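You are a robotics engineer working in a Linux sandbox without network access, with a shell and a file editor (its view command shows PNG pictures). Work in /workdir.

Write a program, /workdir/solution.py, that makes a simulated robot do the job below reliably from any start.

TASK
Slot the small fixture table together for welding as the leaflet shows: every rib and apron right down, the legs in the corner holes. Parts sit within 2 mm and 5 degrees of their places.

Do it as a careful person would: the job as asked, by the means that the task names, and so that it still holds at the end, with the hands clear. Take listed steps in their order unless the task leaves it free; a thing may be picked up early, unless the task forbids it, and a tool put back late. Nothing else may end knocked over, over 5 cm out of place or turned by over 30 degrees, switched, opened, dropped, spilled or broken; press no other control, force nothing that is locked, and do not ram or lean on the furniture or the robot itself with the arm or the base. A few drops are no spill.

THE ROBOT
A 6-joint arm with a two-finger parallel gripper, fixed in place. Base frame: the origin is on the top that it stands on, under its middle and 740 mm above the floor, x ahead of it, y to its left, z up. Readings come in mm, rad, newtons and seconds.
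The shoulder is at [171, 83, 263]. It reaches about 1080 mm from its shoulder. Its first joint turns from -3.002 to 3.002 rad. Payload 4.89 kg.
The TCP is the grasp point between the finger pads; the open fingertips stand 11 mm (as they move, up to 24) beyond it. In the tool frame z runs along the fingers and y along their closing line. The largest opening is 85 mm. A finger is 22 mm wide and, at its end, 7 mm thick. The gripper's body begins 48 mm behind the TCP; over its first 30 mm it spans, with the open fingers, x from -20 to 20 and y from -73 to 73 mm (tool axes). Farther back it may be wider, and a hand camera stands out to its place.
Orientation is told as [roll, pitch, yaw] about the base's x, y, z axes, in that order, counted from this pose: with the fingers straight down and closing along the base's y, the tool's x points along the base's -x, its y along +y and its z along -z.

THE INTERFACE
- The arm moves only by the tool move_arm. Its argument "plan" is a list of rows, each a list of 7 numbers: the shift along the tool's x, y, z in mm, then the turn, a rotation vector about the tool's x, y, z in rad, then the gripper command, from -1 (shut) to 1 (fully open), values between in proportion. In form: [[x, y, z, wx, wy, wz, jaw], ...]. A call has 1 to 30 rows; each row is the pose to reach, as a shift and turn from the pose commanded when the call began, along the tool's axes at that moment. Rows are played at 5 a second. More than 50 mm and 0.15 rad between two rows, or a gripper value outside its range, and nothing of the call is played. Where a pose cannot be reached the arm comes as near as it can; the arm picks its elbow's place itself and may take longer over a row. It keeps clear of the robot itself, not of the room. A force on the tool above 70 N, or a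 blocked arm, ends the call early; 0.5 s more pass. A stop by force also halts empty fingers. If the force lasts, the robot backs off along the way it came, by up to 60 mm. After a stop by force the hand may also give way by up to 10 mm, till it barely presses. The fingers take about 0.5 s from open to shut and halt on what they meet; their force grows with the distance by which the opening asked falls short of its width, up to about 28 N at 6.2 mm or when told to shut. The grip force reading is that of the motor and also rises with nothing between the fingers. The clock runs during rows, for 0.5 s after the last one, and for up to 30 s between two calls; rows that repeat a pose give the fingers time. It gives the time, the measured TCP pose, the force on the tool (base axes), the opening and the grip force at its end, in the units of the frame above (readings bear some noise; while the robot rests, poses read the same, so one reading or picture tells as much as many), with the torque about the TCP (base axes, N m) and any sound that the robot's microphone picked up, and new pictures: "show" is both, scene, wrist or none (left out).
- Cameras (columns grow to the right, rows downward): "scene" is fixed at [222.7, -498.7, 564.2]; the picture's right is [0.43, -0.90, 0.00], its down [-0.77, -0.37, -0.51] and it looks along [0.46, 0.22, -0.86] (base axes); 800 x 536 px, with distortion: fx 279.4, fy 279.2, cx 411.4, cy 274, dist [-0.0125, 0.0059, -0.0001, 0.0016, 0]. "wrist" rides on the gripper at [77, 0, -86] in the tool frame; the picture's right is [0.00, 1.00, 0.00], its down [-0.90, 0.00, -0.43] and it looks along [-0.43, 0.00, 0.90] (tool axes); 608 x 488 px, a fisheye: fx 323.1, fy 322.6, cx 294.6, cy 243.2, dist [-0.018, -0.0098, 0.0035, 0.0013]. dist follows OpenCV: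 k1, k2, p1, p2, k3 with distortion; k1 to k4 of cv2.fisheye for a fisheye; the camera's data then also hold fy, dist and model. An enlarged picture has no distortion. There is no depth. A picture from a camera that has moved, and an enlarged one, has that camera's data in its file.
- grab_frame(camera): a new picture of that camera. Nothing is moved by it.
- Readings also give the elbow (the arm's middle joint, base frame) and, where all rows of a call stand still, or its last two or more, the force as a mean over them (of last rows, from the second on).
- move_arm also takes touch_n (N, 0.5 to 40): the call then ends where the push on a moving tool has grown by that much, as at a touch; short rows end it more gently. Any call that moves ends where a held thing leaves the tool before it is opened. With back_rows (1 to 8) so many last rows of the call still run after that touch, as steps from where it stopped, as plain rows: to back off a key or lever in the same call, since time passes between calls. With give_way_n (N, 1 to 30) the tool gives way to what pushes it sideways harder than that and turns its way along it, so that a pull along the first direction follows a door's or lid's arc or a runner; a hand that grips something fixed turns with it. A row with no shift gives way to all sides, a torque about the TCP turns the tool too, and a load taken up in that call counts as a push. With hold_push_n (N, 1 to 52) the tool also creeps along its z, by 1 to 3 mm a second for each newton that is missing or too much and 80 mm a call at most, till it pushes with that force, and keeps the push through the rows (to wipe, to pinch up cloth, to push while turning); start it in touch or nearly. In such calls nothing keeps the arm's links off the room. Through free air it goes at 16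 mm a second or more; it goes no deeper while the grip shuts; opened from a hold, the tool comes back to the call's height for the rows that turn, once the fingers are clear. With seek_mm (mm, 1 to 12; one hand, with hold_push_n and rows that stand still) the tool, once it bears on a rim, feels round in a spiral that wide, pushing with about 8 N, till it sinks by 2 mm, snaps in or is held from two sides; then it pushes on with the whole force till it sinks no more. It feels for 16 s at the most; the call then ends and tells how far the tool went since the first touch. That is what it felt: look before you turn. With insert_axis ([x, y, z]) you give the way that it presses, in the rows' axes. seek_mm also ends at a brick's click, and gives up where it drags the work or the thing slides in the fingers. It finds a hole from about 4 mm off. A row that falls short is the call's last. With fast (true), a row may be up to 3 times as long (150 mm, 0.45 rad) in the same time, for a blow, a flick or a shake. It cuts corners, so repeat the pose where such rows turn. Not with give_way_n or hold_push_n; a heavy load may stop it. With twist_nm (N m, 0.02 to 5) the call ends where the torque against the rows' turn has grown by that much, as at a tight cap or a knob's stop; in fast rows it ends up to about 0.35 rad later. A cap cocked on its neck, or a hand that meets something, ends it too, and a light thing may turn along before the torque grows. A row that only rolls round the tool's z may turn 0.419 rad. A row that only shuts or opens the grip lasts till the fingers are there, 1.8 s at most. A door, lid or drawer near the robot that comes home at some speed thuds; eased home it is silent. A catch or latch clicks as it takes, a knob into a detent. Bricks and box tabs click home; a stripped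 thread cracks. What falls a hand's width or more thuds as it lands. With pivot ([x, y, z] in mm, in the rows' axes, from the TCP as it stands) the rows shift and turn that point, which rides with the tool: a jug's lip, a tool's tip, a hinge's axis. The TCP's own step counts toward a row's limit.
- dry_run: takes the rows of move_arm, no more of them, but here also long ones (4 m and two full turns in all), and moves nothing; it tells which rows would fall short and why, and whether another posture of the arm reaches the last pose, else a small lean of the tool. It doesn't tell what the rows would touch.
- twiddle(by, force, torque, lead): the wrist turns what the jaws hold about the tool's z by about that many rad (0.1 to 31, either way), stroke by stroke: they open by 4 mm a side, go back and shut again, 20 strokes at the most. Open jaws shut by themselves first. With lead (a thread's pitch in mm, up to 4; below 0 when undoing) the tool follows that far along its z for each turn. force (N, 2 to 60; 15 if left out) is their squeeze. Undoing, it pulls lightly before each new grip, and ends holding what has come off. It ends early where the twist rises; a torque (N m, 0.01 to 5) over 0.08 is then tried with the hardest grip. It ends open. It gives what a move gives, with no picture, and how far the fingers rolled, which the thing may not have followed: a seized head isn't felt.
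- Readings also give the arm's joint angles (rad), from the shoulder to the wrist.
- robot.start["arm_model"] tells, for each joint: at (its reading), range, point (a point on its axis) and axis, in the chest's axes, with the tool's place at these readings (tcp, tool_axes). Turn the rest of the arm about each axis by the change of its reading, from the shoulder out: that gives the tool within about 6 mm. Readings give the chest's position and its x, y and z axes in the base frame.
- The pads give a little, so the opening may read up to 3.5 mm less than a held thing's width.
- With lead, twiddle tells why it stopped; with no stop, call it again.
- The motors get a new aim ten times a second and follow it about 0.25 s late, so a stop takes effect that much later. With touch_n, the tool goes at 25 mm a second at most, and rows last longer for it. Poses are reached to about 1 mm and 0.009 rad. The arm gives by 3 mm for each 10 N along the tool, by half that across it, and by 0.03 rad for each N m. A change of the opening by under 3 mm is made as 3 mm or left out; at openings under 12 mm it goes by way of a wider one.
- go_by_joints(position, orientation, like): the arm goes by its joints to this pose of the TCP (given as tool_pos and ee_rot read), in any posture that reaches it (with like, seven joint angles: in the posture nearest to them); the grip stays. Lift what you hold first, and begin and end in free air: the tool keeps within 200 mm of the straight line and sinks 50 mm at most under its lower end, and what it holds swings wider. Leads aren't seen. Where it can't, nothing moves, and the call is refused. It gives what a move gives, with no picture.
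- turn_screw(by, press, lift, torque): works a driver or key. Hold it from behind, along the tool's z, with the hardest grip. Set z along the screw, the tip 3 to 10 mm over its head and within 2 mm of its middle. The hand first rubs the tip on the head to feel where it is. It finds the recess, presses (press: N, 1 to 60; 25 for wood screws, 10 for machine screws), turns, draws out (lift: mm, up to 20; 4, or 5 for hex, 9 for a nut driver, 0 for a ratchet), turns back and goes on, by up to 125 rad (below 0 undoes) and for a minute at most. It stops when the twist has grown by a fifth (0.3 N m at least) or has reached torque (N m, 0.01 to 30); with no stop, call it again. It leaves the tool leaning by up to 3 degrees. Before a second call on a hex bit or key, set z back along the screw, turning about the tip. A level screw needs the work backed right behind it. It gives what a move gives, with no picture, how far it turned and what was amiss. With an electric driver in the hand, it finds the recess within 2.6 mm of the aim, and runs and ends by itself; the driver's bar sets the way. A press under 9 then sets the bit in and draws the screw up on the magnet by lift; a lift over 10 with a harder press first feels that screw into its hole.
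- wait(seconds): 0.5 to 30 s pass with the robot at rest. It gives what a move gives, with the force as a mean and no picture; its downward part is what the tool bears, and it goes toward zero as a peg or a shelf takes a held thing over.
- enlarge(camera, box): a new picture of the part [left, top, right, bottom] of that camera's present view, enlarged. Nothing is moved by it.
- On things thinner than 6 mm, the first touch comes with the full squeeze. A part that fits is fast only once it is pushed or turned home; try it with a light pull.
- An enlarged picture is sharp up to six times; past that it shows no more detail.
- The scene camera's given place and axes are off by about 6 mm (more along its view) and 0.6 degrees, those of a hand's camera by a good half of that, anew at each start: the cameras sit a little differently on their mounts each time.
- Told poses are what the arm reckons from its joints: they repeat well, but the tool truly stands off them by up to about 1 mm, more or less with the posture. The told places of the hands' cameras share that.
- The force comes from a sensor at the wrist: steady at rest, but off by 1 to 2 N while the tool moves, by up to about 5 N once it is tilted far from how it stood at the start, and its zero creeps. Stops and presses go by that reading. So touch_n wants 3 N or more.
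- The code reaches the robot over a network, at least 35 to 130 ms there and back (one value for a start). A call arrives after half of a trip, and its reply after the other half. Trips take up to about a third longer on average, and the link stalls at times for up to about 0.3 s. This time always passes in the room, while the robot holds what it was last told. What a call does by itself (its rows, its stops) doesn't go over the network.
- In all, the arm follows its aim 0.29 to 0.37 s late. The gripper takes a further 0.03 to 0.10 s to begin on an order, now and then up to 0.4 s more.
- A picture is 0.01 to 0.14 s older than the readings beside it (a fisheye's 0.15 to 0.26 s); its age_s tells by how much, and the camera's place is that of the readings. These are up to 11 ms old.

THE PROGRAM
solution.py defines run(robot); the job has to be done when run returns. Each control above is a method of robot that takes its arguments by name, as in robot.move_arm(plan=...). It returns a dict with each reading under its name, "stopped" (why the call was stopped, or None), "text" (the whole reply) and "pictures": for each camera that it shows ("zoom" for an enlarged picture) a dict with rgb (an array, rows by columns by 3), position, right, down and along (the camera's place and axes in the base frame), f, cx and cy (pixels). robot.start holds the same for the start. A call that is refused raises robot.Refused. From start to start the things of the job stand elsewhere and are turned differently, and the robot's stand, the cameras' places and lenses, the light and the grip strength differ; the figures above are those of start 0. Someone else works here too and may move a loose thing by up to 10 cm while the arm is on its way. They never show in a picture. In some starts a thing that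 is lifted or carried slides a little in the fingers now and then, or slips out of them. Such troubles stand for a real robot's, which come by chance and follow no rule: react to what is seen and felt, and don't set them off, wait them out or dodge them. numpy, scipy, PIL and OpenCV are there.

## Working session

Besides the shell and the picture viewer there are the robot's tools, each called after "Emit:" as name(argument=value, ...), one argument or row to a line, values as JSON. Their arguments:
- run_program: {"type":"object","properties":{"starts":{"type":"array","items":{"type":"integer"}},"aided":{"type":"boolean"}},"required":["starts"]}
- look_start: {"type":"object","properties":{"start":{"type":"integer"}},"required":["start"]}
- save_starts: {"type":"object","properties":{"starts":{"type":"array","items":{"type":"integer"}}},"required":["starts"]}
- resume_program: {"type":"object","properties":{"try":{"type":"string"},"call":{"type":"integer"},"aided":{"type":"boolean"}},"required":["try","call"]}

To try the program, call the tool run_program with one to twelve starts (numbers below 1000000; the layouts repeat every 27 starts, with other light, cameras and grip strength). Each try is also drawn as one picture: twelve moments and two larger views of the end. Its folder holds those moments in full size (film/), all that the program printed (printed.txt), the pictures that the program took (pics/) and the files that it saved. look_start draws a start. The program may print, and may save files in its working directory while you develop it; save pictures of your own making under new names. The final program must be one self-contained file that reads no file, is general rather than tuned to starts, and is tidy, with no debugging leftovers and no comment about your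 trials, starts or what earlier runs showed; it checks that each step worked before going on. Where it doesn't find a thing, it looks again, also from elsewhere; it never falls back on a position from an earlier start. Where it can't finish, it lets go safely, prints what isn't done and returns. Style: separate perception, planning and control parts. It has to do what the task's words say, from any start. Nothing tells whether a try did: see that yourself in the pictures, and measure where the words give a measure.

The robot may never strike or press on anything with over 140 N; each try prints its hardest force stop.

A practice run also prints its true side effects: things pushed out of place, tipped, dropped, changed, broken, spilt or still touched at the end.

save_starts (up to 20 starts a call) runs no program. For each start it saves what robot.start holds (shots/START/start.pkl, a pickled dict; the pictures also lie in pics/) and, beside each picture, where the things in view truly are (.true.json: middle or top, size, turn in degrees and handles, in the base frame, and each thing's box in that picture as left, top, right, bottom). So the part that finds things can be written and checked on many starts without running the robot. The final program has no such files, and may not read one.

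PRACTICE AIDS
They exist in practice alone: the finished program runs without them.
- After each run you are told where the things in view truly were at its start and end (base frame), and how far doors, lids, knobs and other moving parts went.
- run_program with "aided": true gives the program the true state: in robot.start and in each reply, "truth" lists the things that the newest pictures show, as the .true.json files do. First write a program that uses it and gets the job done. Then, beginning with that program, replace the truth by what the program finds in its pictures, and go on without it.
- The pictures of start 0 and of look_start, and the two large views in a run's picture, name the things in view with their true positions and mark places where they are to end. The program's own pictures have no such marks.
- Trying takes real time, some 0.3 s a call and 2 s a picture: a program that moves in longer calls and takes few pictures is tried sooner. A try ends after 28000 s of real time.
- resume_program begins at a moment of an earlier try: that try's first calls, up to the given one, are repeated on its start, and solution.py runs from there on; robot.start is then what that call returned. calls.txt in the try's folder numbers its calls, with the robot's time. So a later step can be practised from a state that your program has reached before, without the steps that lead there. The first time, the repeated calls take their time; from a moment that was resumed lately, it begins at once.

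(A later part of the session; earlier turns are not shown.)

```bash
cd /workdir; ls; wc -l src/*.py dev/*.py; cat src/10_head.py src/20_view.py
```

```text
__pycache__
dev
pics
runs
shots
solution.py
src
start0
trace.txt
   203 src/10_head.py
   164 src/20_view.py
   111 src/30_plate.py
   178 src/40_part.py
    90 src/45_stray.py
   253 src/50_leg.py
   219 src/55_bench.py
   202 src/60_reach.py
   283 src/65_grasp.py
   124 src/70_arm.py
   280 src/75_scout.py
   366 src/80_job.py
    50 dev/armlib.py
    26 dev/base.py
    85 dev/collect.py
    17 dev/drop.py
   134 dev/e1.py
    65 dev/e2.py
    27 dev/e3.py
   169 dev/e4.py
   212 dev/e5.py
   373 dev/e6.py
     8 dev/ed.py
    42 dev/exp1.py
   127 dev/exp2.py
    22 dev/exp3.py
    20 dev/exp4.py
    26 dev/kin.py
    32 dev/load.py
    67 dev/main.py
    10 dev/mont.py
    15 dev/rec.py
     8 dev/showk.py
     7 dev/stat.py
    15 dev/t1.py
    14 dev/t10.py
    11 dev/t11.py
    23 dev/t12.py
    16 dev/t13.py
    12 dev/t14.py
    29 dev/t15.py
     8 dev/t16.py
    12 dev/t17.py
    17 dev/t18.py
    23 dev/t19.py
    28 dev/t2.py
    11 dev/t20.py
    11 dev/t21.py
    10 dev/t22.py
     8 dev/t23.py
    11 dev/t24.py
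     9 dev/t25.py
    17 dev/t26.py
    31 dev/t27.py
    12 dev/t28.py
     9 dev/t29.py
    41 dev/t3.py
    15 dev/t30.py
     9 dev/t31.py
    12 dev/t32.py
    12 dev/t33.py
    12 dev/t34.py
    13 dev/t35.py
    21 dev/t36.py
    12 dev/t37.py
     9 dev/t38.py
    41 dev/t39.py
     8 dev/t4.py
    22 dev/t40.py
    12 dev/t41.py
     9 dev/t42.py
    19 dev/t43.py
    13 dev/t5.py
    11 dev/t6.py
    16 dev/t7.py
    18 dev/t8.py
    11 dev/t9.py
  4688 total
"""Slots the small fixture table together: long ribs, long aprons, cross ribs, end aprons, legs.

Lengths are in mm, angles in rad, forces in N; places are in the robot's base frame.
"""
import collections
import contextlib
import enum
import functools
import itertools
from dataclasses import dataclass, replace

import cv2
import numpy as np
from scipy import ndimage
from scipy.optimize import least_squares
from scipy.spatial.transform import Rotation

# ======================================================================================
# The kit and the hand
# ======================================================================================

# Top plate, in its own frame: u along it, v across it.
PLATE_SIZE = (243.5, 173.4)
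PLATE_TOP = 6.0
HOLE_RADIUS = 8.5
HOLES = [(u, v) for u in (-75, -25, 25, 75) for v in (-50, 0, 50)]
CORNER_HOLES = [(u, v) for u in (-75, 75) for v in (-50, 50)]
SLOT_SIZE = (20.55, 4.55)
SLOTS_ALONG = [(s * a, t * a) for a in (25, 75) for s in (-1, 1) for t in (-1, 1)]
SLOTS_ACROSS = [(u, 0) for u in (-50, 0, 50)] + [(u, v) for u in (-100, 100) for v in (-50, 50)]
CLAMP_SIZE = (44.0, 24.0, 20.0)
CLAMP_PLACES = ((-137, 0), (137, 0))

# Ribs and aprons, in their own frame: x along them, z up, the origin in the top edge's middle.
THICKNESS = 4.0
BODY_HEIGHT = 40.0
TAB_HEIGHT = 5.5
NOTCH_DEPTH = 20.0
NOTCH_MOUTH = 7.55
TOP_FACE = 3.65  # what the rounded edges leave of the thickness
RACK_PITCH = 36.0
RACKED_TOP = 49.5
RACK_BASE = 3.0
COMB_SIZE = (10.0, 22.0)
COMB_INSET = 50.0  # from a racked part's end


@dataclass(frozen=True)
class Kind:
    name: str
    length: float
    lengthwise: bool  # runs along the plate and has its notches at the top
    notches: tuple
    tabs: tuple
    holes: tuple
    places: tuple  # (u, v) of its middle on the plate


LONG_RIB = Kind("long rib", 220, True, (-100, -50, 0, 50, 100), (-25, 25), (), ((0, -25), (0, 25)))
LONG_APRON = Kind("long apron", 220, True, (-100, -50, 0, 50, 100), (-75, 75), (-75, -25, 25, 75),
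                  ((0, -75), (0, 75)))
CROSS_RIB = Kind("cross rib", 170, False, (-75, -25, 25, 75), (0,), (), ((0, 0), (-50, 0), (50, 0)))
END_APRON = Kind("end apron", 170, False, (-75, -25, 25, 75), (-50, 50), (-50, 0, 50), ((-100, 0), (100, 0)))
LEAFLET_ORDER = (LONG_RIB, LONG_APRON, CROSS_RIB, END_APRON)
RACKS = ((LONG_RIB, LONG_APRON), (CROSS_RIB, END_APRON))

# Legs, in their own frame: the origin in the middle of the black cap's top, z up through it.
LEG_COUNT = 4
LEG_LENGTH = 81.5
LEG_RADIUS = 12.5
CAP_HEIGHT = 6.0
SPIGOT_HEIGHT = 5.5

# The leaflet leans back on its stand.
LEAFLET_SIZE = (420.0, 297.0)
LEAFLET_LEAN = 0.468

# The hand, in the tool frame.
FULL_GAP = 85.0
PAD_WIDTH = 22.0
CAMERA_PLACE = np.array([77.0, 0.0, -86.0])
CAMERA_SIGHT = np.array([-0.43, 0.0, 0.903])
CAMERA_BALLS = np.array([[82.0, 0, -102, 28], [55, 0, -115, 28], [-46, 0, -88, 24]])
ARM_RADIUS = 42.0

UP = np.array([0.0, 0.0, 1.0])
HAND_DOWN = np.diag([-1.0, 1.0, -1.0])


def unit(v):
    v = np.asarray(v, float)
    return v / np.linalg.norm(v, axis=-1, keepdims=True)


def turn(rotvec):
    return Rotation.from_rotvec(rotvec).as_matrix()


def rotvec(matrix):
    return Rotation.from_matrix(matrix).as_rotvec()


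def heading(angle):
    return np.array([np.cos(angle), np.sin(angle), 0.0])


def wrap(angle, period=2 * np.pi):
    return (angle + period / 2) % period - period / 2


def tilt_of(direction):
    """The angle between a direction and the vertical."""
    return np.arccos(np.clip(direction[..., 2], -1, 1))


def hand_axes(yaw, lean=0.0):
    """Tool axes of a hand that points down; a positive lean raises the camera's side."""
    return turn(UP * yaw) @ turn([0.0, lean, 0.0]) @ HAND_DOWN


def axes_of(x, z):
    return np.stack([x, np.cross(z, x), z], -1)


def axes_about(z):
    """Axes with this z; their x is level."""
    return axes_of(unit(np.cross(UP, z) + [1e-9, 0, 0]), z)


def fingertip(gap):
    """How far the fingertips stand beyond the TCP at this opening."""
    return np.sqrt(57.15 ** 2 - (gap / 2 - 4.9) ** 2) - 32.5


def hand_balls(gap):
    """The gripper as balls: rows of x, y, z and radius in the tool frame."""
    face, tip = gap / 2, fingertip(gap)
    knuckle = np.array([56 + gap / 14, -64 - 23 * (gap / FULL_GAP) ** 1.5])
    heel, joint = np.array([face + 25.7, tip - 51.4]), np.array([face + 7.8, tip - 44.8])
    finger = [(x, face + y, tip, 0) for x in (-11, 11) for y in (0, 7)]
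    finger += [(x, face + 3.6, tip - z, 3.6) for x in (-7.5, 0, 7.5) for z in (3.6, 10, 17, 24, 31)]
    for start, end, width, radius, count in (((face + 7, tip - 24), joint, 7, 6.5, 3), (joint, heel, 7, 7, 3),
                                             (heel, knuckle, 7, 7, 6), (joint, (13, -77), 12.5, 7, 6)):
        finger += [(x, y, z, radius) for y, z in np.linspace(start, end, count) for x in (-width, 0, width)]
    palm = [(x, y, -61, 13) for x in (-8, 8) for y in (-26, -9, 9, 26)]
    body = [(0, 0, z, 42) for z in (-108, -135, -165, -200)]
    return np.concatenate([finger, np.multiply(finger, [1, -1, 1, 1]), palm, body])


@functools.lru_cache
def body_balls(gap):
    """The gripper with its camera."""
    return np.concatenate([hand_balls(gap), CAMERA_BALLS])


@dataclass(eq=False)
class Pose:
    """A place and axes; both may carry leading dimensions for many poses at once."""
    position: np.ndarray
    axes: np.ndarray

    def __matmul__(self, other):
        return Pose(self.position + (self.axes @ other.position[..., None])[..., 0], self.axes @ other.axes)

    def __getitem__(self, index):
        return Pose(self.position[index], self.axes[index])

    def __iter__(self):
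        return map(Pose, self.position, self.axes)

    def inverse(self):
        return Pose(-self.position @ self.axes, self.axes.T)

    def carry(self, points):
        """Points of this frame in the outer frame."""
        return self.position[..., None, :] + self.swing(points)

    def swing(self, directions):
        return np.asarray(directions, float) @ np.swapaxes(self.axes, -1, -2)

    def shifted(self, shift):
        return Pose(self.position + shift, self.axes)

    def backed(self, distance):
        """Drawn back along its own z."""
        position = self.position - np.asarray(distance, float)[..., None] * self.axes[..., 2]
        return Pose(position, np.broadcast_to(self.axes, position.shape + (3,)))

    def nudged(self, change):
        """Shifted along and turned about its own axes by rows of (x, y, z, wx, wy, wz)."""
        change = np.asarray(change, float)
        return self @ Pose(change[..., :3], turn(change[..., 3:]))


def combinations(*ranges):
    return np.stack(np.meshgrid(*ranges, indexing="ij"), -1).reshape(-1, len(ranges)).astype(float)


def span(half, step):
    """Values from -half to half."""
    return np.arange(-round(half / step), round(half / step) + 1) * step


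# ======================================================================================
# Perception: pictures
# ======================================================================================

EDGE_CONTRAST = 20.0  # grey levels of an edge that counts by half


class View:
    """A picture with its camera. `mount` is the shift and turn from the told to the true camera."""

    def __init__(self, picture, mount=None):
        self.rgb = np.asarray(picture["rgb"], np.float32)
        self.hidden = np.zeros(self.rgb.shape[:2], bool)
        self.cache = {}
        self.size = self.rgb.shape[1::-1]
        self.focal = np.array([picture["f"], picture.get("fy", picture["f"])], float)
        self.centre = np.array([picture["cx"], picture["cy"]], float)
        self.fisheye = picture.get("model") == "fisheye"
        self.dist = np.array(picture.get("dist", np.zeros(5)), float)
        self.told_position = np.array(picture["position"], float)
        left, _, right = np.linalg.svd(np.column_stack([picture[k] for k in ("right", "down", "along")]))
        self.told_axes = left @ right
        self.set_mount(np.zeros(6) if mount is None else mount)

    def set_mount(self, mount):
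        self.position = self.told_position + self.told_axes @ mount[:3]
        self.axes = self.told_axes @ turn(mount[3:])

    def project(self, points):
        local = (np.asarray(points, float) - self.position) @ self.axes
        if self.fisheye:
            off = np.maximum(np.hypot(local[..., 0], local[..., 1]), 1e-9)
            angle = np.arctan2(off, local[..., 2])
            flat = local[..., :2] * (self._bent(np.minimum(angle, 1.6)) / off)[..., None]
        else:
            flat = local[..., :2] / np.maximum(local[..., 2:], 1e-3)
        return flat * self.focal + self.centre

    def _bent(self, angle):
        return angle * np.polyval([*self.dist[3::-1], 1.0], angle ** 2)

    def rays(self, pixels):
        flat = (np.asarray(pixels, float) - self.centre) / self.focal
        if self.fisheye:
            off = np.maximum(np.linalg.norm(flat, axis=-1, keepdims=True), 1e-9)
            table = np.linspace(0, 1.6, 400)
            angle = np.interp(off, self._bent(table), table)
            local = np.concatenate([flat / off * np.sin(angle), np.cos(angle)], -1)
        else:
            local = unit(np.concatenate([flat, np.ones_like(flat[..., :1])], -1))
        return local @ self.axes.T

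    def on_level(self, pixels, z):
        """Where the rays through these pixels meet the level z."""
        rays = self.rays(pixels)
        return self.position + rays * ((z - self.position[2]) / np.minimum(rays[..., 2:], -1e-3))

    def hide(self, centres, radii):
        """Marks what these balls cover, and a fisheye's dark rim, as hidden."""
        mask = np.zeros(self.hidden.shape, np.uint8)
        sight = centres - self.position
        rims = self.project(centres + unit(np.cross(sight, self.axes[:, 0])) * radii[:, None])
        for pixel, rim, ahead in zip(self.project(centres), rims, unit(sight) @ self.axes[:, 2]):
            if ahead > 0.4:
                cv2.circle(mask, tuple(int(c) for c in pixel), int(np.linalg.norm(rim - pixel)) + 1, 1, -1)
        if self.fisheye:
            rows, columns = np.indices(mask.shape)
            mask[np.hypot(columns - self.centre[0], rows - self.centre[1]) > 1.03 * self.focal[0]] = 1
        self.hidden |= mask > 0

    def clear(self, pixels, margin=2.0):
        """Whether these pixels lie within the picture and beside the hand."""
        kept = np.clip(pixels, margin, np.array(self.size) - 1 - margin)
        column, row = np.moveaxis((kept + 0.5).astype(int), -1, 0)
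        return (kept == pixels).all(-1) & ~self.hidden[row, column]

    def gradient_products(self, blur):
        """Products of the blurred picture's slopes, scaled to the squared height of a step."""
        if blur not in self.cache:
            soft = cv2.GaussianBlur(self.rgb, (0, 0), blur)
            dx, dy = (cv2.Sobel(soft, cv2.CV_32F, *order) * (np.hypot(blur, 0.9) * 2.5 / 8)
                      for order in ((1, 0), (0, 1)))
            self.cache[blur] = np.dstack([(a * b).mean(-1) for a, b in ((dx, dx), (dx, dy), (dy, dy))]
                                             ).astype(np.float32)
        return self.cache[blur]


def sample(image, pixels):
    """Bilinear values of an image at these pixels."""
    count = pixels.size // 2
    rows = np.zeros((count // 2048 + 1, min(count + 1, 2048), 2), np.float32)
    rows.reshape(-1, 2)[:count] = np.clip(pixels, -1e4, 1e4).reshape(-1, 2)
    values = cv2.remap(image, rows, None, cv2.INTER_LINEAR, borderMode=cv2.BORDER_REPLICATE)
    return values.reshape(-1, *image.shape[2:])[:count].reshape(pixels.shape[:-1] + image.shape[2:])


def image_normals(view, points, tangents):
    """The pixels of points on edges, and the unit normals of these edges in the picture."""
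    pixels = view.project(points)
    along = unit(view.project(points + 0.05 * tangents) - pixels + 1e-9)
    return pixels, along[..., ::-1] * [-1, 1]


def find_edges(view, image, points, tangents, reach):
    """Seeks a step in `image` within `reach` pixels across each edge point.

    Returns the pixels found, the normals there and the height of each step (0 where there is
    none). In a one-channel image the side to the tangent's left has to be the brighter one.
    """
    pixels, normals = image_normals(view, points, tangents)
    steps = np.arange(-reach - 1.5, reach + 1.51, 0.25)
    line = pixels[:, None] + steps[None, :, None] * normals[:, None]
    sideways = normals[:, None, ::-1] * [1, -1]
    profile = sum(sample(image, line + s * sideways) for s in (-1, 0, 1)) / 3
    slope = -ndimage.gaussian_filter1d(profile, 3.0, axis=1, order=1, mode="nearest") * 10
    if slope.ndim == 3:
        slope = np.sqrt((slope ** 2).mean(2))
    is_peak = (slope[:, 6:-6] >= slope[:, 5:-7]) & (slope[:, 6:-6] >= slope[:, 7:-5])
    nearness = 1 / (1 + (steps[6:-6] / reach) ** 2)
    best = 6 + np.argmax(slope[:, 6:-6] * is_peak * nearness, axis=1)
    before, peak, after = (slope[np.arange(len(best)), best + k] for k in (-1, 0, 1))
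    found = (peak >= before) & (peak >= after) & view.clear(pixels, reach + 3)
    offset = steps[best] + 0.125 * (after - before) / np.maximum(2 * peak - before - after, 1e-6) * found
    return pixels + offset[:, None] * normals, normals, np.maximum(peak, 0) * found


def edge_support(view, points, tangents, blur):
    """How well the picture bears out each edge point (0 to 1), and whether it can show it at all."""
    pixels, normals = image_normals(view, points, tangents)
    xx, xy, yy = np.moveaxis(sample(view.gradient_products(blur), pixels), -1, 0)
    nx, ny = normals[..., 0], normals[..., 1]
    across = xx * nx * nx + 2 * xy * nx * ny + yy * ny * ny
    excess = np.sqrt(np.maximum(across - 4 * (xx + yy - across), 0))
    seen = view.clear(pixels)
    return excess / (excess + EDGE_CONTRAST) * seen, seen


def level_grid(middle, half, scale, z, angle=0.0):
    """Points of a level grid with `scale` points a mm; its columns run along `angle`."""
    along, across = (np.arange(-h * scale, h * scale + 0.5) / scale for h in half)
    origin = np.array([middle[0], middle[1], z], float)
    return origin + along[None, :, None] * heading(angle) + across[:, None, None] * heading(angle + np.pi / 2)


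def redness(rgb):
    """High on the bench top, near zero on grey things."""
    return (rgb[..., 0] - (rgb[..., 1] + rgb[..., 2]) / 2) / (rgb.sum(-1) + 30)


def best_apart(places, scores, distance, count):
    """Indices of the best places that lie at least `distance` from each other."""
    chosen, scores = [], np.array(scores, float)
    while len(chosen) < count and scores.size and scores.max() > 0:
        chosen.append(int(np.argmax(scores)))
        scores[np.linalg.norm(places - places[chosen[-1]], axis=-1) < distance] = 0
    return chosen


def edge_misfit(view, points, edges):
    """Distance in pixels from projected points to the edges that were found for them."""
    pixels, normals, weight = edges
    return ((view.project(points) - pixels) * normals).sum(1) * weight
```

```bash
cd /workdir; cat src/80_job.py
```

```text
# ======================================================================================
# Control: the job
# ======================================================================================

MOST_TRIES = 20  # for one place on the plate, steps on the way included
MOST_SETBACKS = 8  # in a row
SLIDE_ROOM = 20.0  # what a held thing may have slid down before it is looked at


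class Job:
    def __init__(self, robot):
        self.arm = Arm(robot)
        self.reach = self.arm.reach
        self.scout = Scout(self.arm)
        self.shaken = False  # something may have struck the work since it was last checked
        self.setbacks = 0  # in a row
        self.chance = np.random.default_rng(0)

    def whim(self):
        """A random cost that grows with the setbacks, so that a plan that fails is not simply repeated."""
        return self.chance.uniform(0, 0.4 * max(self.setbacks - 1, 0))

    @property
    def bench(self):
        return self.scout.bench

    def open_steps(self):
        """What is still to be put in, in the leaflet's order: (kind, place), with no kind for a leg."""
        steps = [(kind, place) for kind in LEAFLET_ORDER for place in kind.places] + [(None, hole) for hole in CORNER_HOLES]
        done = {**self.bench.seated, **self.bench.set_legs} if self.bench else {}
        return [step for step in steps if step[1] not in done]

    def carry_out(self):
        if not any(self.attempt(self.scout.get_bearings) for _ in range(2)):
            return
        tries = collections.Counter()
        while steps := self.open_steps():
            tries[steps[0]] += 1
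            if tries[steps[0]] > MOST_TRIES or self.setbacks >= MOST_SETBACKS:
                return
            self.attempt(self.advance)

    def attempt(self, action):
        try:
            action()
            self.setbacks = 0
            return True
        except Setback as setback:
            print(f"Setback: {setback}.")
            self.shaken = True
            self.setbacks += 1
            self.let_go()
            return False

    def let_go(self):
        """Sets down what the hand holds, if anything, and draws the hand back."""
        arm = self.arm
        if arm.opening == 0:
            self.scout.note(arm.pose.position)
        with contextlib.suppress(Setback):
            if arm.held_width:
                arm.feel(arm.aim.shifted(-arm.aim.position[2] * UP), 5)
        with contextlib.suppress(Setback):
            if arm.opening == 0:
                arm.open(min(arm.gap + 12, FULL_GAP))
            ways_out = (arm.aim.backed(APPROACH), arm.aim.shifted(APPROACH * UP), arm.aim.backed(APPROACH / 2))
            arm.feel(next((hand for hand in ways_out if self.reach.allows(hand, 1)), arm.aim), 15)

    def advance(self):
        """Brings the record up to date and takes the next open step a stage further."""
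        self.scout.glance_at_legs()
        self.scout.search_legs()
        self.scout.search_parts()
        if self.shaken:
            self.check_work()
        for kind, place in self.open_steps()[:1]:
            if clutter := self.bench.clutter():
                self.advance_part(clutter, kind, place)
            elif kind:
                parts = sorted((part for part in self.bench.parts if part.kind is kind), key=lambda part: part.racked)
                self.advance_part(parts, kind, place)
            else:
                self.advance_leg(place)
        if not self.open_steps():
            self.check_legs()

    def check_work(self):
        """Goes over all that has been put in; while a stray part lies on it, nothing is given up for lost."""
        cluttered = bool(self.bench.clutter())
        for place, part in list(self.bench.seated.items()):
            if not self.press_home(part) and not cluttered:
                self.unseat(place)
        self.check_legs()
        self.shaken = cluttered

    # ---- ribs and aprons ----

    def advance_part(self, parts, kind, place):
        """Puts one of these parts in this place for its kind, or brings one to where it can be taken for that."""
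        def to_seat(part):
            return part.kind is kind and plan_part_move(self.reach, part, seat, None, solids(part), self.whim)

        def to_edge(part):
            edge = not part.racked and self.scout.find_edge(part)
            return edge and plan_part_move(self.reach, part, None, edge, solids(part), self.whim)

        def aside(part):
            return not part.racked and plan_shove(self.reach, part, solids(part), self.whim)

        def solids(part):
            return self.bench.solids(but=[part, *self.bench.legs])

        seat = kind and self.bench.seat(kind, place)
        for plan in (aside, to_edge, to_seat) if self.setbacks in (3, 6) else (to_seat, to_edge, aside):
            for part in parts:
                if move := plan(part):
                    return self.move_part(part, move, place)
        for part in parts:
            self.scout.forget_near(part)
        raise Setback("no part that is wanted lies where it can be grasped")

    def move_part(self, part, move, place):
        arm = self.arm
        if leg := leg_in_the_way(self.bench.legs, part, move):
            self.park(leg)
            return
        held = self.take_part(part, move.grip)
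        if move.errand is Errand.SHOVE:
            self.shove(part, move)
            return
        if arm.feel(arm.aim.shifted(25 * UP), 20, step=5):
            raise Setback(f"the {part.kind.name} is stuck")
        if move.errand is Errand.EDGE:
            self.lay_down(part.kind, held, move)
            return
        self.slot_in(part.kind, place, held, move.target)
        if not self.press_home(self.bench.seated[place]):
            self.unseat(place)

    def take_part(self, part, grip):
        """Brings the hand to a part and shuts it, unless it is to push; returns the part's pose in the hand."""
        arm, pose = self.arm, part.pose
        arm.travel((pose @ grip.hand).backed(80 if part.racked else grip.approach), self.bench.solids(), grip.gap)
        self.bench.parts.remove(part)
        self.scout.forget_near(part)
        self.scout.note(pose.backed(BODY_HEIGHT / 2).position)
        if part.racked:
            pose, share = fit_racked_part([arm.look(AHEAD_BOX)], part.kind, pose)
            if share < 0.55:
                raise Setback(f"the {part.kind.name} has left its rack")
        hand = pose @ grip.hand
        if grip.width == THICKNESS:
            self.reach_for(hand)
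            arm.grip([THICKNESS])
            return between_pads(arm.pose.inverse() @ pose)
        retreat = max(fingertip(grip.width) - fingertip(grip.gap), 1.5)
        self.reach_for(hand.backed(4))
        if arm.feel(hand.backed(-retreat - 1.5), 3.5, step=1.5):
            arm.move(arm.aim.backed(retreat))
        if grip.width:
            arm.grip([BODY_HEIGHT, BODY_HEIGHT + TAB_HEIGHT])
        return grip.hand.inverse().backed((grip.width - arm.gap) / 2)

    def shove(self, part, move):
        """Slides a part along with the shut fingers, which stand just off its end."""
        start = self.arm.pose.position
        self.arm.feel(self.arm.aim.shifted(move.target.position - part.pose.position + SHOVE_RUN_UP
                                           * unit(move.target.position - part.pose.position)), 12)
        shifted = np.linalg.norm(self.arm.pose.position - start) > SHOVE_RUN_UP + 5
        self.release(move.grip.gap)
        if not shifted:
            raise Setback(f"the {part.kind.name} does not slide")
        self.shaken |= self.bench.over_plate(part.pose.position)

    def reach_for(self, hand):
        """Brings the open fingers along their length to this pose, stopping at a touch."""
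        self.arm.settle(hand.backed(np.linalg.norm(hand.position - self.arm.aim.position)))
        if self.arm.feel(hand, 5) and np.linalg.norm(self.arm.pose.position - hand.position) > 3:
            raise Setback("a finger met something on the way to a grasp")

    def slot_in(self, kind, place, held, target):
        """Lowers the held part into its place and lets go of it."""
        arm, bench = self.arm, self.bench
        hanging = 4 + (TAB_HEIGHT if kind.lengthwise else BODY_HEIGHT)
        standing = 3.0 if kind.lengthwise else NOTCH_DEPTH - 1
        for _ in range(3):
            arm.travel((target @ held.inverse()).shifted((hanging + SLIDE_ROOM) * UP), bench.solids(),
                       load=part_balls(kind, held))
            view = arm.look(AHEAD_BOX)
            pose, share = fit_held_part(view, kind, arm.pose @ held)
            if share < 0.6:
                raise Setback(f"the {kind.name} is not in the hand as it was grasped")
            held = arm.pose.inverse() @ pose
            hand = target.shifted(plate_as_seen(view, bench.plate).centre - bench.plate.centre) @ held.inverse()
            arm.settle(hand.shifted(hanging * UP))
            if self.lower(hand, 7, 2) < standing:
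                break
        self.release(PART_GAP)
        bench.seated[place] = Part(kind, target)

    def lower(self, hand, force, seek):
        """Lowers the hand to this pose, feeling for the way in; returns how far above it the hand stays."""
        def height():
            return self.arm.pose.position[2] - hand.position[2]

        self.arm.feel(hand.shifted(-5 * UP), force, step=3)
        for _ in range(3):
            before = height()
            if before < 1.5:
                break
            self.arm.seek_down(force + 4, seek)
            if height() > before - 2:
                break
        return height()

    def release(self, gap, back=APPROACH):
        self.arm.open(gap)
        self.arm.move(self.arm.aim.backed(back), step=15)

    def lay_down(self, kind, held, move):
        """Lays the held part flat over the bench's edge, to be taken anew."""
        hand = move.target @ held.inverse()
        self.arm.travel(hand.shifted(30 * UP), self.bench.solids(), load=part_balls(kind, held))
        self.arm.feel(hand.shifted(-3 * UP), 4, step=2.5)
        self.release(move.grip.gap, move.grip.approach)
        self.scout.note(move.target.backed(BODY_HEIGHT / 2).position)

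    def press_home(self, part):
        """Tells whether a part is right down in its place, after righting it and pressing on it if need be."""
        ends = np.outer((-0.5, 0.5), [part.kind.length, 0, 0])
        may_lean = all(other.kind.lengthwise for other in self.bench.seated.values())
        forces = [15, 25, 35]
        while True:
            pose = self.scout.gauge(part)
            rises = (pose.carry(ends) - part.pose.carry(ends))[:, 2] if pose else np.full(2, np.inf)
            if np.abs(rises).max() < SEATED_WITHIN:
                return True
            if may_lean:
                may_lean = False
                self.right(part)
            elif not (pose and forces and self.press(part, pose.carry(0.74 * ends)[np.argmax(rises)], forces.pop(0))):
                return False

    def right(self, part):
        """Shuts the fingers on a seated part and so sets it upright."""
        if grip := plan_righting(self.reach, part, self.bench.solids(but=[part])):
            hand = part.pose @ grip.hand
            self.arm.travel(hand.backed(APPROACH + 10), self.bench.solids(), grip.gap)
            self.arm.settle(hand.backed(APPROACH + 10))
            if not self.arm.feel(hand, 5):
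                self.arm.open(0.0)
            self.release(grip.gap)

    def press(self, part, point, force):
        """Presses on this point of a part's top edge, if the hand gets there; tells whether it did."""
        if hand := plan_press(self.reach, part.pose, point, self.bench.solids(but=[part])):
            self.arm.travel(hand.shifted(35 * UP), self.bench.solids(), 0.0)
            self.arm.feel(hand.shifted((part.pose.position[2] - point[2] - force / 3) * UP), force, step=2.5)
            self.arm.move(hand.shifted(35 * UP), step=15)
        return bool(hand)

    def unseat(self, place):
        part = self.bench.seated.pop(place)
        self.scout.note(part.pose.position)
        raise Setback(f"a {part.kind.name} is not down in its place")

    # ---- legs ----

    def advance_leg(self, hole):
        """Puts a leg in this hole, or brings one to where it can be taken for that."""
        bench, socket = self.bench, self.bench.socket(hole)
        for known in sorted(bench.legs, key=lambda leg: (not bench.over_plate(leg.position), leg.axes[2, 2] < 0.9)):
            leg = self.scout.reinspect_leg(known)
            if not leg:
                raise Setback("a leg is no longer where it was")
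            if stands_in(leg, socket):
                bench.legs.remove(leg)
            elif plan := plan_leg_move(self.reach, leg, socket, bench.solids(but=[leg])):
                self.set_leg(leg, *plan)
            else:
                continue
            bench.set_legs[hole] = socket
            self.check_leg(hole)
            return
        if not bench.legs:
            raise Setback("no leg was found")
        self.park(*bench.legs)

    def park(self, *legs):
        """Moves one of these legs to a free place."""
        for known in legs:
            leg = self.scout.reinspect_leg(known)
            if plan := leg and plan_parking(self.reach, self.bench, leg):
                self.put_down_leg(self.take_leg(leg, *plan[:2]), plan[2])
                self.bench.legs.append(plan[2])
                self.scout.reinspect_leg(plan[2])
                return
        raise Setback("a leg cannot be grasped where it is")

    def take_leg(self, leg, grip, start):
        """Grasps and lifts a leg, which lies at `start` as spun for the grip; returns its pose in the hand."""
        arm, hand = self.arm, start @ grip.hand
        arm.travel(hand.backed(APPROACH), self.bench.solids(), grip.gap)
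        self.bench.legs.remove(leg)
        self.scout.note(leg.position)
        self.reach_for(hand)
        arm.grip([grip.width])
        arm.move(arm.aim.shifted(20 * UP), step=12)
        return grip.hand.inverse()

    def bring_leg(self, held, target, height):
        """Brings the held leg to this height over `target`; returns its pose in the hand as seen there."""
        arm = self.arm
        arm.travel((target @ held.inverse()).shifted((height + SLIDE_ROOM) * UP), self.bench.solids(),
                   load=leg_balls(held), low=True)
        held = fit_held_leg(arm.look(HELD_BOX), arm.pose, held)
        arm.settle((target @ held.inverse()).shifted((height + SLIDE_ROOM / 2) * UP))
        return held

    def put_down_leg(self, held, target):
        held = self.bring_leg(held, target, 0)
        self.arm.feel((target @ held.inverse()).shifted(-5 * UP), 4, step=2.5)
        self.release(LEG_GAP - 5)

    def set_leg(self, leg, grip, start, socket):
        """Takes a leg to its hole; puts it back if it does not get down between the ribs."""
        held = self.take_leg(leg, grip, start)
        for seek in (4, 8):
            held = self.bring_leg(held, socket, BODY_HEIGHT + TAB_HEIGHT)
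            if self.lower(socket @ held.inverse(), 6, seek) < BODY_HEIGHT / 2:
                self.release(LEG_GAP - 5)
                return
        self.put_down_leg(held, start)
        self.bench.legs.append(leg)
        raise Setback("something is in the way of a leg")

    def check_leg(self, hole):
        socket = self.bench.set_legs.pop(hole)
        leg = self.scout.inspect_leg(socket)
        if leg and stands_in(leg, socket):
            self.bench.set_legs[hole] = socket
            return
        self.bench.legs += [leg] if leg else []
        self.scout.note(socket.position)
        raise Setback("a leg is not down in its hole")

    def check_legs(self):
        """Looks at all legs that have been set, and more closely at any that seems amiss."""
        views = self.scout.look_round(self.bench.plate.at(0, 0, 60), 270, 2, WIDE_BOX) if self.bench.set_legs else []
        for hole, socket in list(self.bench.set_legs.items()):
            if not ((leg := fit_set_leg(views, socket)) and stands_in(leg, socket)):
                self.check_leg(hole)

    def finish(self):
        with contextlib.suppress(Setback):
            if self.arm.held_width:
                self.let_go()
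            self.arm.move(raised(self.reach, self.arm.aim, 250))
        missing = [f"{kind.name if kind else 'leg'} at {place}" for kind, place in self.open_steps()]
        print("Not done: " + ", ".join(missing) + "." if missing else "The table is slotted together.")


def run(robot):
    job = Job(robot)
    job.carry_out()
    job.finish()
```

```bash
cd /workdir; cat src/75_scout.py src/70_arm.py
```

```text
# ======================================================================================
# Control: looking about
# ======================================================================================

WIDE_BOX = (125, 60, 465, 400)
SIDE_BOX = (140, 90, 450, 370)
CLOSE_BOX = (185, 130, 405, 350)
AHEAD_BOX = (175, 0, 415, 320)
HELD_BOX = (145, 90, 445, 390)
LOOKOUT_HEIGHT = 370.0
# Places to survey the bench from, as (u, v) of the plate.
SURVEY = ((-400, -70), (-250, -150), (-80, -50), (110, -130), (300, -40))
WIDER_SURVEY = ((480, -130), (200, 80), (-20, -200), (-230, 80), (-420, -190), (-520, 40))


class Scout:
    """Moves the hand camera about and keeps the record of the bench up to date."""

    def __init__(self, arm):
        self.arm, self.reach = arm, arm.reach
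        self.bench = None
        self.leads = []  # where things have lately been lost sight of, the latest first

    def note(self, place):
        """Keeps a place in mind for the next search."""
        self.leads = [place, *(lead for lead in self.leads if np.linalg.norm(lead - place) > 60)][:4]

    def look_from(self, hand, box=None):
        self.arm.travel(hand, self.bench.solids(), FULL_GAP)
        return self.arm.look(box)

    def look_at(self, target, distance, yaws, leans, box=None):
        """A picture from the first of these hand poses that can be taken up, or None."""
        hands = viewpoints(self.reach, self.bench.solids(), target, distance, yaws, leans)
        return self.look_from(hands[0], box) if len(hands.position) else None

    def look_round(self, target, distance, count, box):
        hands = spread_viewpoints(self.reach, self.bench.solids(), target, distance, count, self.arm.aim)
        return [self.look_from(hand, box) for hand in hands]

    def overview(self, target):
        """A list of one wide picture from high above, or of none."""
        yaws = self.reach.bearing(target) - np.array([2.6, 1.6, 0])
        for distance in (380, 340, 300):
            if view := self.look_at(target, distance, yaws, (0.44, 0.55, 0.3)):
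                return [view]
        return []

    def survey(self, places):
        return [view for place in places for view in self.overview(self.bench.plate.at(*place))]

    def rise(self):
        """Lifts the hand over everything on the bench."""
        way = [self.arm.aim, *self.reach.way_from_mast(self.arm.aim)]
        self.arm.move(*way, raised(self.reach, way[-1], LOOKOUT_HEIGHT))
        self.arm.open(FULL_GAP)

    def find_plate(self):
        """Finds the plate with the scene camera, or else from lookouts on an arc round the robot."""
        self.rise()
        axis = self.reach.shoulder * [1, 1, 0]
        plate = find_plate(self.arm.look_at_scene(), axis, 900)
        bearings = iter(np.arange(MAST_BEARING + 0.5, 1.5, 0.4))
        while not plate:
            if (bearing := next(bearings, None)) is None:
                raise Setback("the top plate is nowhere to be seen")
            self.arm.move(Pose(axis + 590 * heading(bearing) + LOOKOUT_HEIGHT * UP, hand_axes(bearing + 0.9, 0.3)))
            plate = find_plate(self.arm.look(), self.arm.pose.position, 400)
        return self.facing_robot(plate)

    def facing_robot(self, plate):
        """The plate, counted so that its v points to the robot's side."""
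        away = (self.reach.shoulder - plate.centre) @ heading(plate.yaw + np.pi / 2) < 0
        return Plate(plate.centre, plate.yaw + np.pi * away)

    def face_leaflet(self):
        """A picture of the plate and the leaflet behind it; puts the plate's place right."""
        plate = self.bench.plate
        yaws = plate.yaw - np.pi / 2 + np.array([0, -0.3, 0.3])
        view = self.look_at(plate.at(0, 150), 460, yaws, (0.65, 0.55, 0.45))
        if not (plate := view and find_plate(view, plate.centre, 120)):
            raise Setback("the hand camera does not show the top plate")
        self.bench = Bench(self.facing_robot(plate))
        return view

    def calibrate(self):
        """Fits the camera's mount and the plate's exact place to close pictures from four sides."""
        plate, views = self.bench.plate, []
        for distance in (260, 230):
            for quarter, (u, v) in enumerate(((50, 0), (-40, -30), (30, 30), (-50, -30))):
                yaws = plate.yaw - quarter * np.pi / 2 + np.array([0, -0.3, 0.3, -0.6, 0.6])
                views.append(self.look_at(plate.at(u, v), distance, yaws, (0.21, 0.35), WIDE_BOX))
            views = [view for view in views if view]
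            if len(views) >= 3:
                mount, fitted, share = calibrate(views, plate)
                if share > 0.5:
                    return mount, fitted
        raise Setback("the hand camera could not be calibrated on the plate")

    def get_bearings(self):
        """Finds the plate, the racks and the legs."""
        self.bench = Bench(self.find_plate())
        views = [self.face_leaflet(), *self.survey(SURVEY)]
        leaflet = find_leaflet(views, self.bench.plate)
        self.bench.fixtures += leaflet
        self.bench.ground.add(views, self.bench.things())
        self.arm.mount, plate = self.calibrate()
        for view in views:
            view.set_mount(self.arm.mount)
        self.bench = Bench(plate)
        rows = [[Part(kinds[0], pose) for pose in find_rack(views, plate, kinds)] for kinds in RACKS]
        self.bench.fixtures += leaflet + [solid for row in rows for solid in rack_solids(row)]
        self.bench.ground.add(views, self.bench.things())
        for kinds, row in zip(RACKS, rows):
            self.read_rack(kinds, [part.pose for part in row])
        self.add_legs(views)
        self.note(plate.centre)

    def read_rack(self, kinds, poses):
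        """Tells the ribs from the aprons in a rack by the holes that show from the side."""
        rib, apron = kinds
        middle = np.mean([pose.position for pose in poses], 0) - 15 * UP
        across = np.arctan2(*poses[0].axes[1::-1, 1])
        sides = sorted((across, across + np.pi), key=lambda yaw: abs(wrap(yaw - self.reach.bearing(middle) + 0.5)))
        parts = []
        for yaw in sides:
            if view := self.look_at(middle, 300, yaw + np.array([0, 0.3, -0.3]), (-0.15, -0.05), SIDE_BOX):
                fits = [fit_racked_part([view], rib, pose) for pose in poses]
                found = [Part(apron if hole_support(view, apron, pose) > 0.17 else rib, pose, True)
                         for pose, share in fits if share > 0.35]
                if len(found) > len(parts) and all(sum(p.kind is kind for p in found) <= len(kind.places) for kind in kinds):
                    parts = found
            if len(parts) == len(poses):
                break
        self.bench.parts += parts

    def is_new_leg(self, caps):
        """Whether the cap of a leg that is not yet known could be at these places."""
        free = [solid.distance(caps) > 4 for solid in self.bench.things()]
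        return np.all([self.bench.ground.holds(caps), *free], 0)

    def inspect_leg(self, guess):
        """The leg that is at or near this pose, as close pictures show it; or None."""
        def wanted(caps):
            return (np.linalg.norm(caps - guess.position, axis=-1) < 50) & self.is_new_leg(caps)

        views = self.look_round(guess.backed(30).position, 240, 2, CLOSE_BOX)
        if len(views) < 2:
            return None
        leg = None
        if self.bench.over_plate(guess.position) and tilt_of(guess.axes[:, 2]) < 0.1:
            leg = fit_set_leg(views, Pose(np.array([*guess.position[:2], LEG_LENGTH]), np.eye(3)))
        leg = leg or surest_leg(views, guess, wanted, self.bench.knows)
        if self.bench.over_plate(guess.backed(LEG_LENGTH / 2).position):
            leg = leg or surest_among_ribs(self.without_work(views), [(guess.position, guess.axes[:, 2])])
        else:
            self.bench.ground.add(views, [*self.bench.things(), *([leg_solid(leg)] if leg else [])])
        return leg if leg and not self.bench.knows(leg) else None

    def without_work(self, views):
        """These pictures with the top edges of the seated parts and the known legs hidden."""
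        tops = [[*point, 3.2] for part in self.bench.seated.values()
                for point in part.pose.carry(combinations(span(part.kind.length / 2, 2), [0], [0]))]
        balls = np.concatenate([np.reshape(tops, (-1, 4)), *(leg_balls(leg)[:3] for leg in self.bench.all_legs())])
        for view in views:
            view.hide(balls[:, :3], balls[:, 3])
        return views

    def add_legs(self, views):
        """Has a close look at what these pictures show as legs, till all legs are known."""
        for guess, support in find_legs(views, self.is_new_leg) if len(views) > 1 else ():
            if self.bench.missing_legs() and support > 0.3 and self.is_new_leg(guess.position):
                if leg := self.inspect_leg(guess):
                    self.bench.legs.append(leg)

    def reinspect_leg(self, leg):
        """Replaces a loose leg's record by a fresh one, which it returns; None if the leg is gone."""
        self.bench.legs.remove(leg)
        if fresh := self.inspect_leg(leg):
            self.bench.legs.append(fresh)
        else:
            self.note(leg.position)
        return fresh

    def glance_at_legs(self):
        """Makes sure that the loose legs are still where they were."""
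        legs = list(self.bench.legs)
        if not legs:
            return
        caps, axes = np.array([leg.position for leg in legs]), np.array([leg.axes[:, 2] for leg in legs])
        middle = (caps.min(0) + caps.max(0)) * [0.5, 0.5, 0]
        yaws = self.reach.bearing(middle) - self.reach.roll(self.arm.aim) + sorted(span(3, 0.5), key=abs)
        hands = viewpoints(self.reach, self.bench.solids(), middle, 400, yaws, (0.3, 0.44, 0.15))
        hand = max(hands, key=lambda hand: in_sight(hand, caps).sum(), default=None)
        supports = leg_support([self.look_from(hand)], caps, axes, 1.5) if hand else np.zeros(len(legs))
        for leg, support in zip(legs, supports):
            if support < 0.3:
                self.reinspect_leg(leg)

    def forget_near(self, part):
        """Strikes a stray part from the record, with all others that may shift when it is moved."""
        points = part.pose.carry(part_points(part.kind))
        for other in self.bench.strays():
            if part_solid(other).distance(points).min() < 25:
                self.bench.parts.remove(other)
                self.note(other.pose.backed(BODY_HEIGHT / 2).position)

    def search_places(self):
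        """Places to search: the leads, then round the latest, then all over the bench."""
        leads = [lead * [1, 1, 0] for lead in self.leads]
        near = [leads[0] + 130 * heading(angle) for angle in np.arange(4) * np.pi / 2]
        far = [self.bench.plate.at(u, v, -PLATE_TOP) for u in np.arange(-450, 451, 180) for v in (60, -120)]
        far.sort(key=lambda place: np.linalg.norm(place - leads[0]))
        return [place + 20 * UP for place in (*leads, *filter(self.bench.ground.holds, near + far))]

    def search_legs(self):
        """Looks for the legs that are not accounted for, in ever wider circles."""
        searches = (lambda: self.add_legs(self.look_round(self.search_places()[0], 300, 3, WIDE_BOX)),
                    self.search_work,
                    lambda: self.add_legs(self.survey(SURVEY)),
                    lambda: self.add_legs(self.survey(WIDER_SURVEY)))
        for search in searches:
            if self.bench.missing_legs():
                search()

    def search_work(self):
        """Looks for a leg that has fallen between the ribs or onto them."""
        bench = self.bench
        views = self.look_round(bench.plate.at(0, 0, 50), 300, 3, WIDE_BOX) if bench.seated else []
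        guess = len(views) > 1 and find_leg_among_ribs(self.without_work(views), bench.plate, bench.things())
        if leg := guess and self.inspect_leg(guess):
            bench.legs.append(leg)

    def search_parts(self):
        """Looks for the ribs and aprons that are not accounted for."""
        for place in self.search_places():
            while self.bench.missing_kinds() and (part := self.find_part_near(place)):
                self.bench.take_in(part)

    def find_part_near(self, place):
        """A missing part that lies near this place, or None."""
        def best_fit(views):
            fits = [(kind, *find_stray_part(views, kind, known)) for kind in self.bench.missing_kinds() if len(views) > 1]
            return max(fits, key=lambda fit: fit[2], default=(None, None, 0))

        known = [self.bench.fixtures[0], *map(part_solid, self.bench.all_parts())]
        views = self.look_round(place, 300, 3, WIDE_BOX)
        kind, pose, share = best_fit(views)
        if share > 0.45 and np.linalg.norm((middle := pose.backed(BODY_HEIGHT / 2).position) - place) > 45:
            views = self.look_round(middle, 300, 3, WIDE_BOX) or views
            kind, pose, share = max(best_fit(views), (kind, *fit_part(views, kind, pose, STRAY_DOUBT)), key=lambda fit: fit[2])
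        if share < 0.68:
            return None
        self.bench.ground.add(views, [*self.bench.things(), part_solid(Part(kind, pose))])
        return Part(kind, pose)

    def find_edge(self, part):
        """A free place on the bench's front edge, measured closely, and the way outward; or None."""
        if edge := choose_edge(self.reach, self.bench, part):
            place, outward = edge
            yaws = np.arctan2(outward[1], outward[0]) + np.array([0, 0.4, -0.4])
            view = self.look_at(place, 260, yaws, (0.25, 0.1), SIDE_BOX)
            if edge := view and fit_bench_edge(view, place, outward):
                self.bench.ground.rim = edge
                return edge
        return None

    def gauge(self, part):
        """The pose of a part that was put in its seat, as a picture from the side shows it; or None."""
        across = np.arctan2(*part.pose.axes[1::-1, 1])
        sides = sorted((across, across + np.pi), key=lambda yaw: abs(wrap(yaw - self.reach.bearing(part.pose.position) + 0.5)))
        for yaw in sides:
            if view := self.look_at(part.pose.position, 260, yaw + np.array([0, 0.3, -0.3]), (-0.2, -0.1), SIDE_BOX):
                shift = plate_as_seen(view, self.bench.plate).centre - self.bench.plate.centre
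                pose, share = fit_seated_part(view, part.kind, part.pose.shifted(shift))
                if share > 0.5:
                    return pose
        return None


# ======================================================================================
# Control: the arm and the hand camera
# ======================================================================================

class Setback(Exception):
    """A step did not work out; the job looks afresh and tries again."""


class Arm:
    def __init__(self, robot):
        self.robot = robot
        self.reach = Reach(robot.start)
        self.mount = np.zeros(6)
        self.held_width = None
        self._read(robot.start)
        self.aim = self.pose
        self.opening = min(self.gap, FULL_GAP)

    def _read(self, reply):
        self.pose = Pose(np.array(reply["tool_pos"], float),
                         Rotation.from_euler("xyz", reply["ee_rot"]).as_matrix() @ HAND_DOWN)
        self.gap = float(reply["finger_gap"])

    def _is_at(self, pose, distance, angle):
        return (np.abs(self.pose.position - pose.position).max() < distance
                and np.abs(rotvec(self.pose.axes @ pose.axes.T)).max() < angle)

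    def _plan(self, poses):
        jaw = float(np.clip(2 * self.opening / FULL_GAP - 1, -1, 1))
        steps = [self.aim.inverse() @ pose for pose in poses]
        return [[*map(float, step.position), *map(float, rotvec(step.axes)), jaw] for step in steps]

    def _play(self, poses, **options):
        """Plays the poses as rows; tells whether all of them ran."""
        for first in range(0, len(poses), 30):
            batch = poses[first:first + 30]
            try:
                reply = self.robot.move_arm(plan=self._plan(batch), **options)
            except self.robot.Refused as refusal:
                raise Setback(f"a move was refused: {refusal}") from refusal
            self._read(reply)
            ran = not reply["stopped"] and "out of reach" not in reply["text"]
            self.aim = batch[-1] if ran and self._is_at(batch[-1], 6, 0.05) else self.pose
            if self.held_width and abs(self.gap - self.held_width) > 2.5:
                self.held_width = self.gap if self.gap > 1.5 else None
                raise Setback("the held thing slipped in or out of the fingers")
            if not ran:
                return False
        return True

    def _rows(self, start, goal, step):
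        """Rows from start to goal, at most `step` apart, that begin and end gently."""
        for count in itertools.count(1):
            shares = np.arange(count + 1) / count
            line = self.reach.line(start, goal, shares - 0.09 * np.sin(2 * np.pi * shares))
            turns = rotvec(np.swapaxes(line.axes[:-1], 1, 2) @ line.axes[1:])
            if (np.linalg.norm(np.diff(line.position, axis=0), axis=1).max() <= step
                    and np.linalg.norm(turns, axis=1).max() <= 0.14):
                return [line[i] for i in range(1, count + 1)]

    def move(self, *goals, step=45.0):
        """Goes through these poses in free air and comes to rest at the last."""
        rows = [row for start, goal in zip((self.aim, *goals), goals) for row in self._rows(start, goal, step)]
        if not self._play(rows + rows[-1:]):
            raise Setback("the arm did not get where it was sent")

    def settle(self, goal, step=15.0):
        """Goes to a pose as exactly as the arm's smallest steps allow."""
        self.move(goal, step=step)
        if not self._is_at(goal, 0.8, 0.007):
            shift, twist = goal.position - self.pose.position, rotvec(goal.axes @ self.pose.axes.T)
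            self.move(Pose(goal.position + shift * (np.abs(shift) > 0.7),
                           turn(twist * (np.abs(twist) > 0.006)) @ goal.axes))
            self.aim = goal

    def feel(self, goal, force, step=5.0):
        """Goes slowly towards a pose; tells whether it touched something on the way."""
        return not self._play(self._rows(self.aim, goal, step), touch_n=force)

    def seek_down(self, force, width):
        """Pushes straight down with this force and feels round for the way in."""
        self._play([self.aim] * 4, hold_push_n=force, seek_mm=width, insert_axis=list(map(float, -self.aim.axes[2])))
        self.aim = self.pose

    def open(self, gap):
        self.held_width = None
        self.opening = gap
        self._play([self.aim] * 3)

    def grip(self, widths):
        """Shuts the fingers on a thing of one of these widths."""
        gap, self.opening = self.opening, 0.0
        self._play([self.aim] * 4)
        if self.gap < 1.5 or not any(-3.6 < self.gap - width < 2.5 for width in widths):
            self.open(gap)
            raise Setback("the fingers did not close on the thing")
        self.held_width = self.gap

    def travel(self, goal, solids, gap=None, load=None, low=False):
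        """Goes to a pose over all these solids, with the `load` balls in hand or else to arrive with this gap."""
        if gap is not None and gap < self.opening:
            self.opening = gap
        balls = np.concatenate([body_balls(round(self.gap)), body_balls(self.opening) if load is None else load])
        way = plan_travel(self.reach, self.aim, goal, balls, solids)
        if way is None:
            raise Setback("there is no way for the arm to go")
        if low:
            way = lowered(self.reach, way, min(self.aim.position[2], goal.position[2]), balls, solids)
        self.move(*way, goal, step=45.0 if load is None else 30.0)
        if gap is not None and gap > self.opening:
            self.open(gap)

    def look_at_scene(self):
        return View(self.robot.grab_frame(camera="scene")["pictures"]["scene"])

    def look(self, box=None):
        """A new picture of the hand camera, enlarged if a box is given."""
        reply = self.robot.enlarge(camera="wrist", box=list(box)) if box else self.robot.grab_frame(camera="wrist")
        view = View(reply["pictures"]["zoom" if box else "wrist"], self.mount)
        balls = hand_balls(self.gap)
        view.hide(self.pose.carry(balls[:, :3]), balls[:, 3] + 1.5)
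        return view
```

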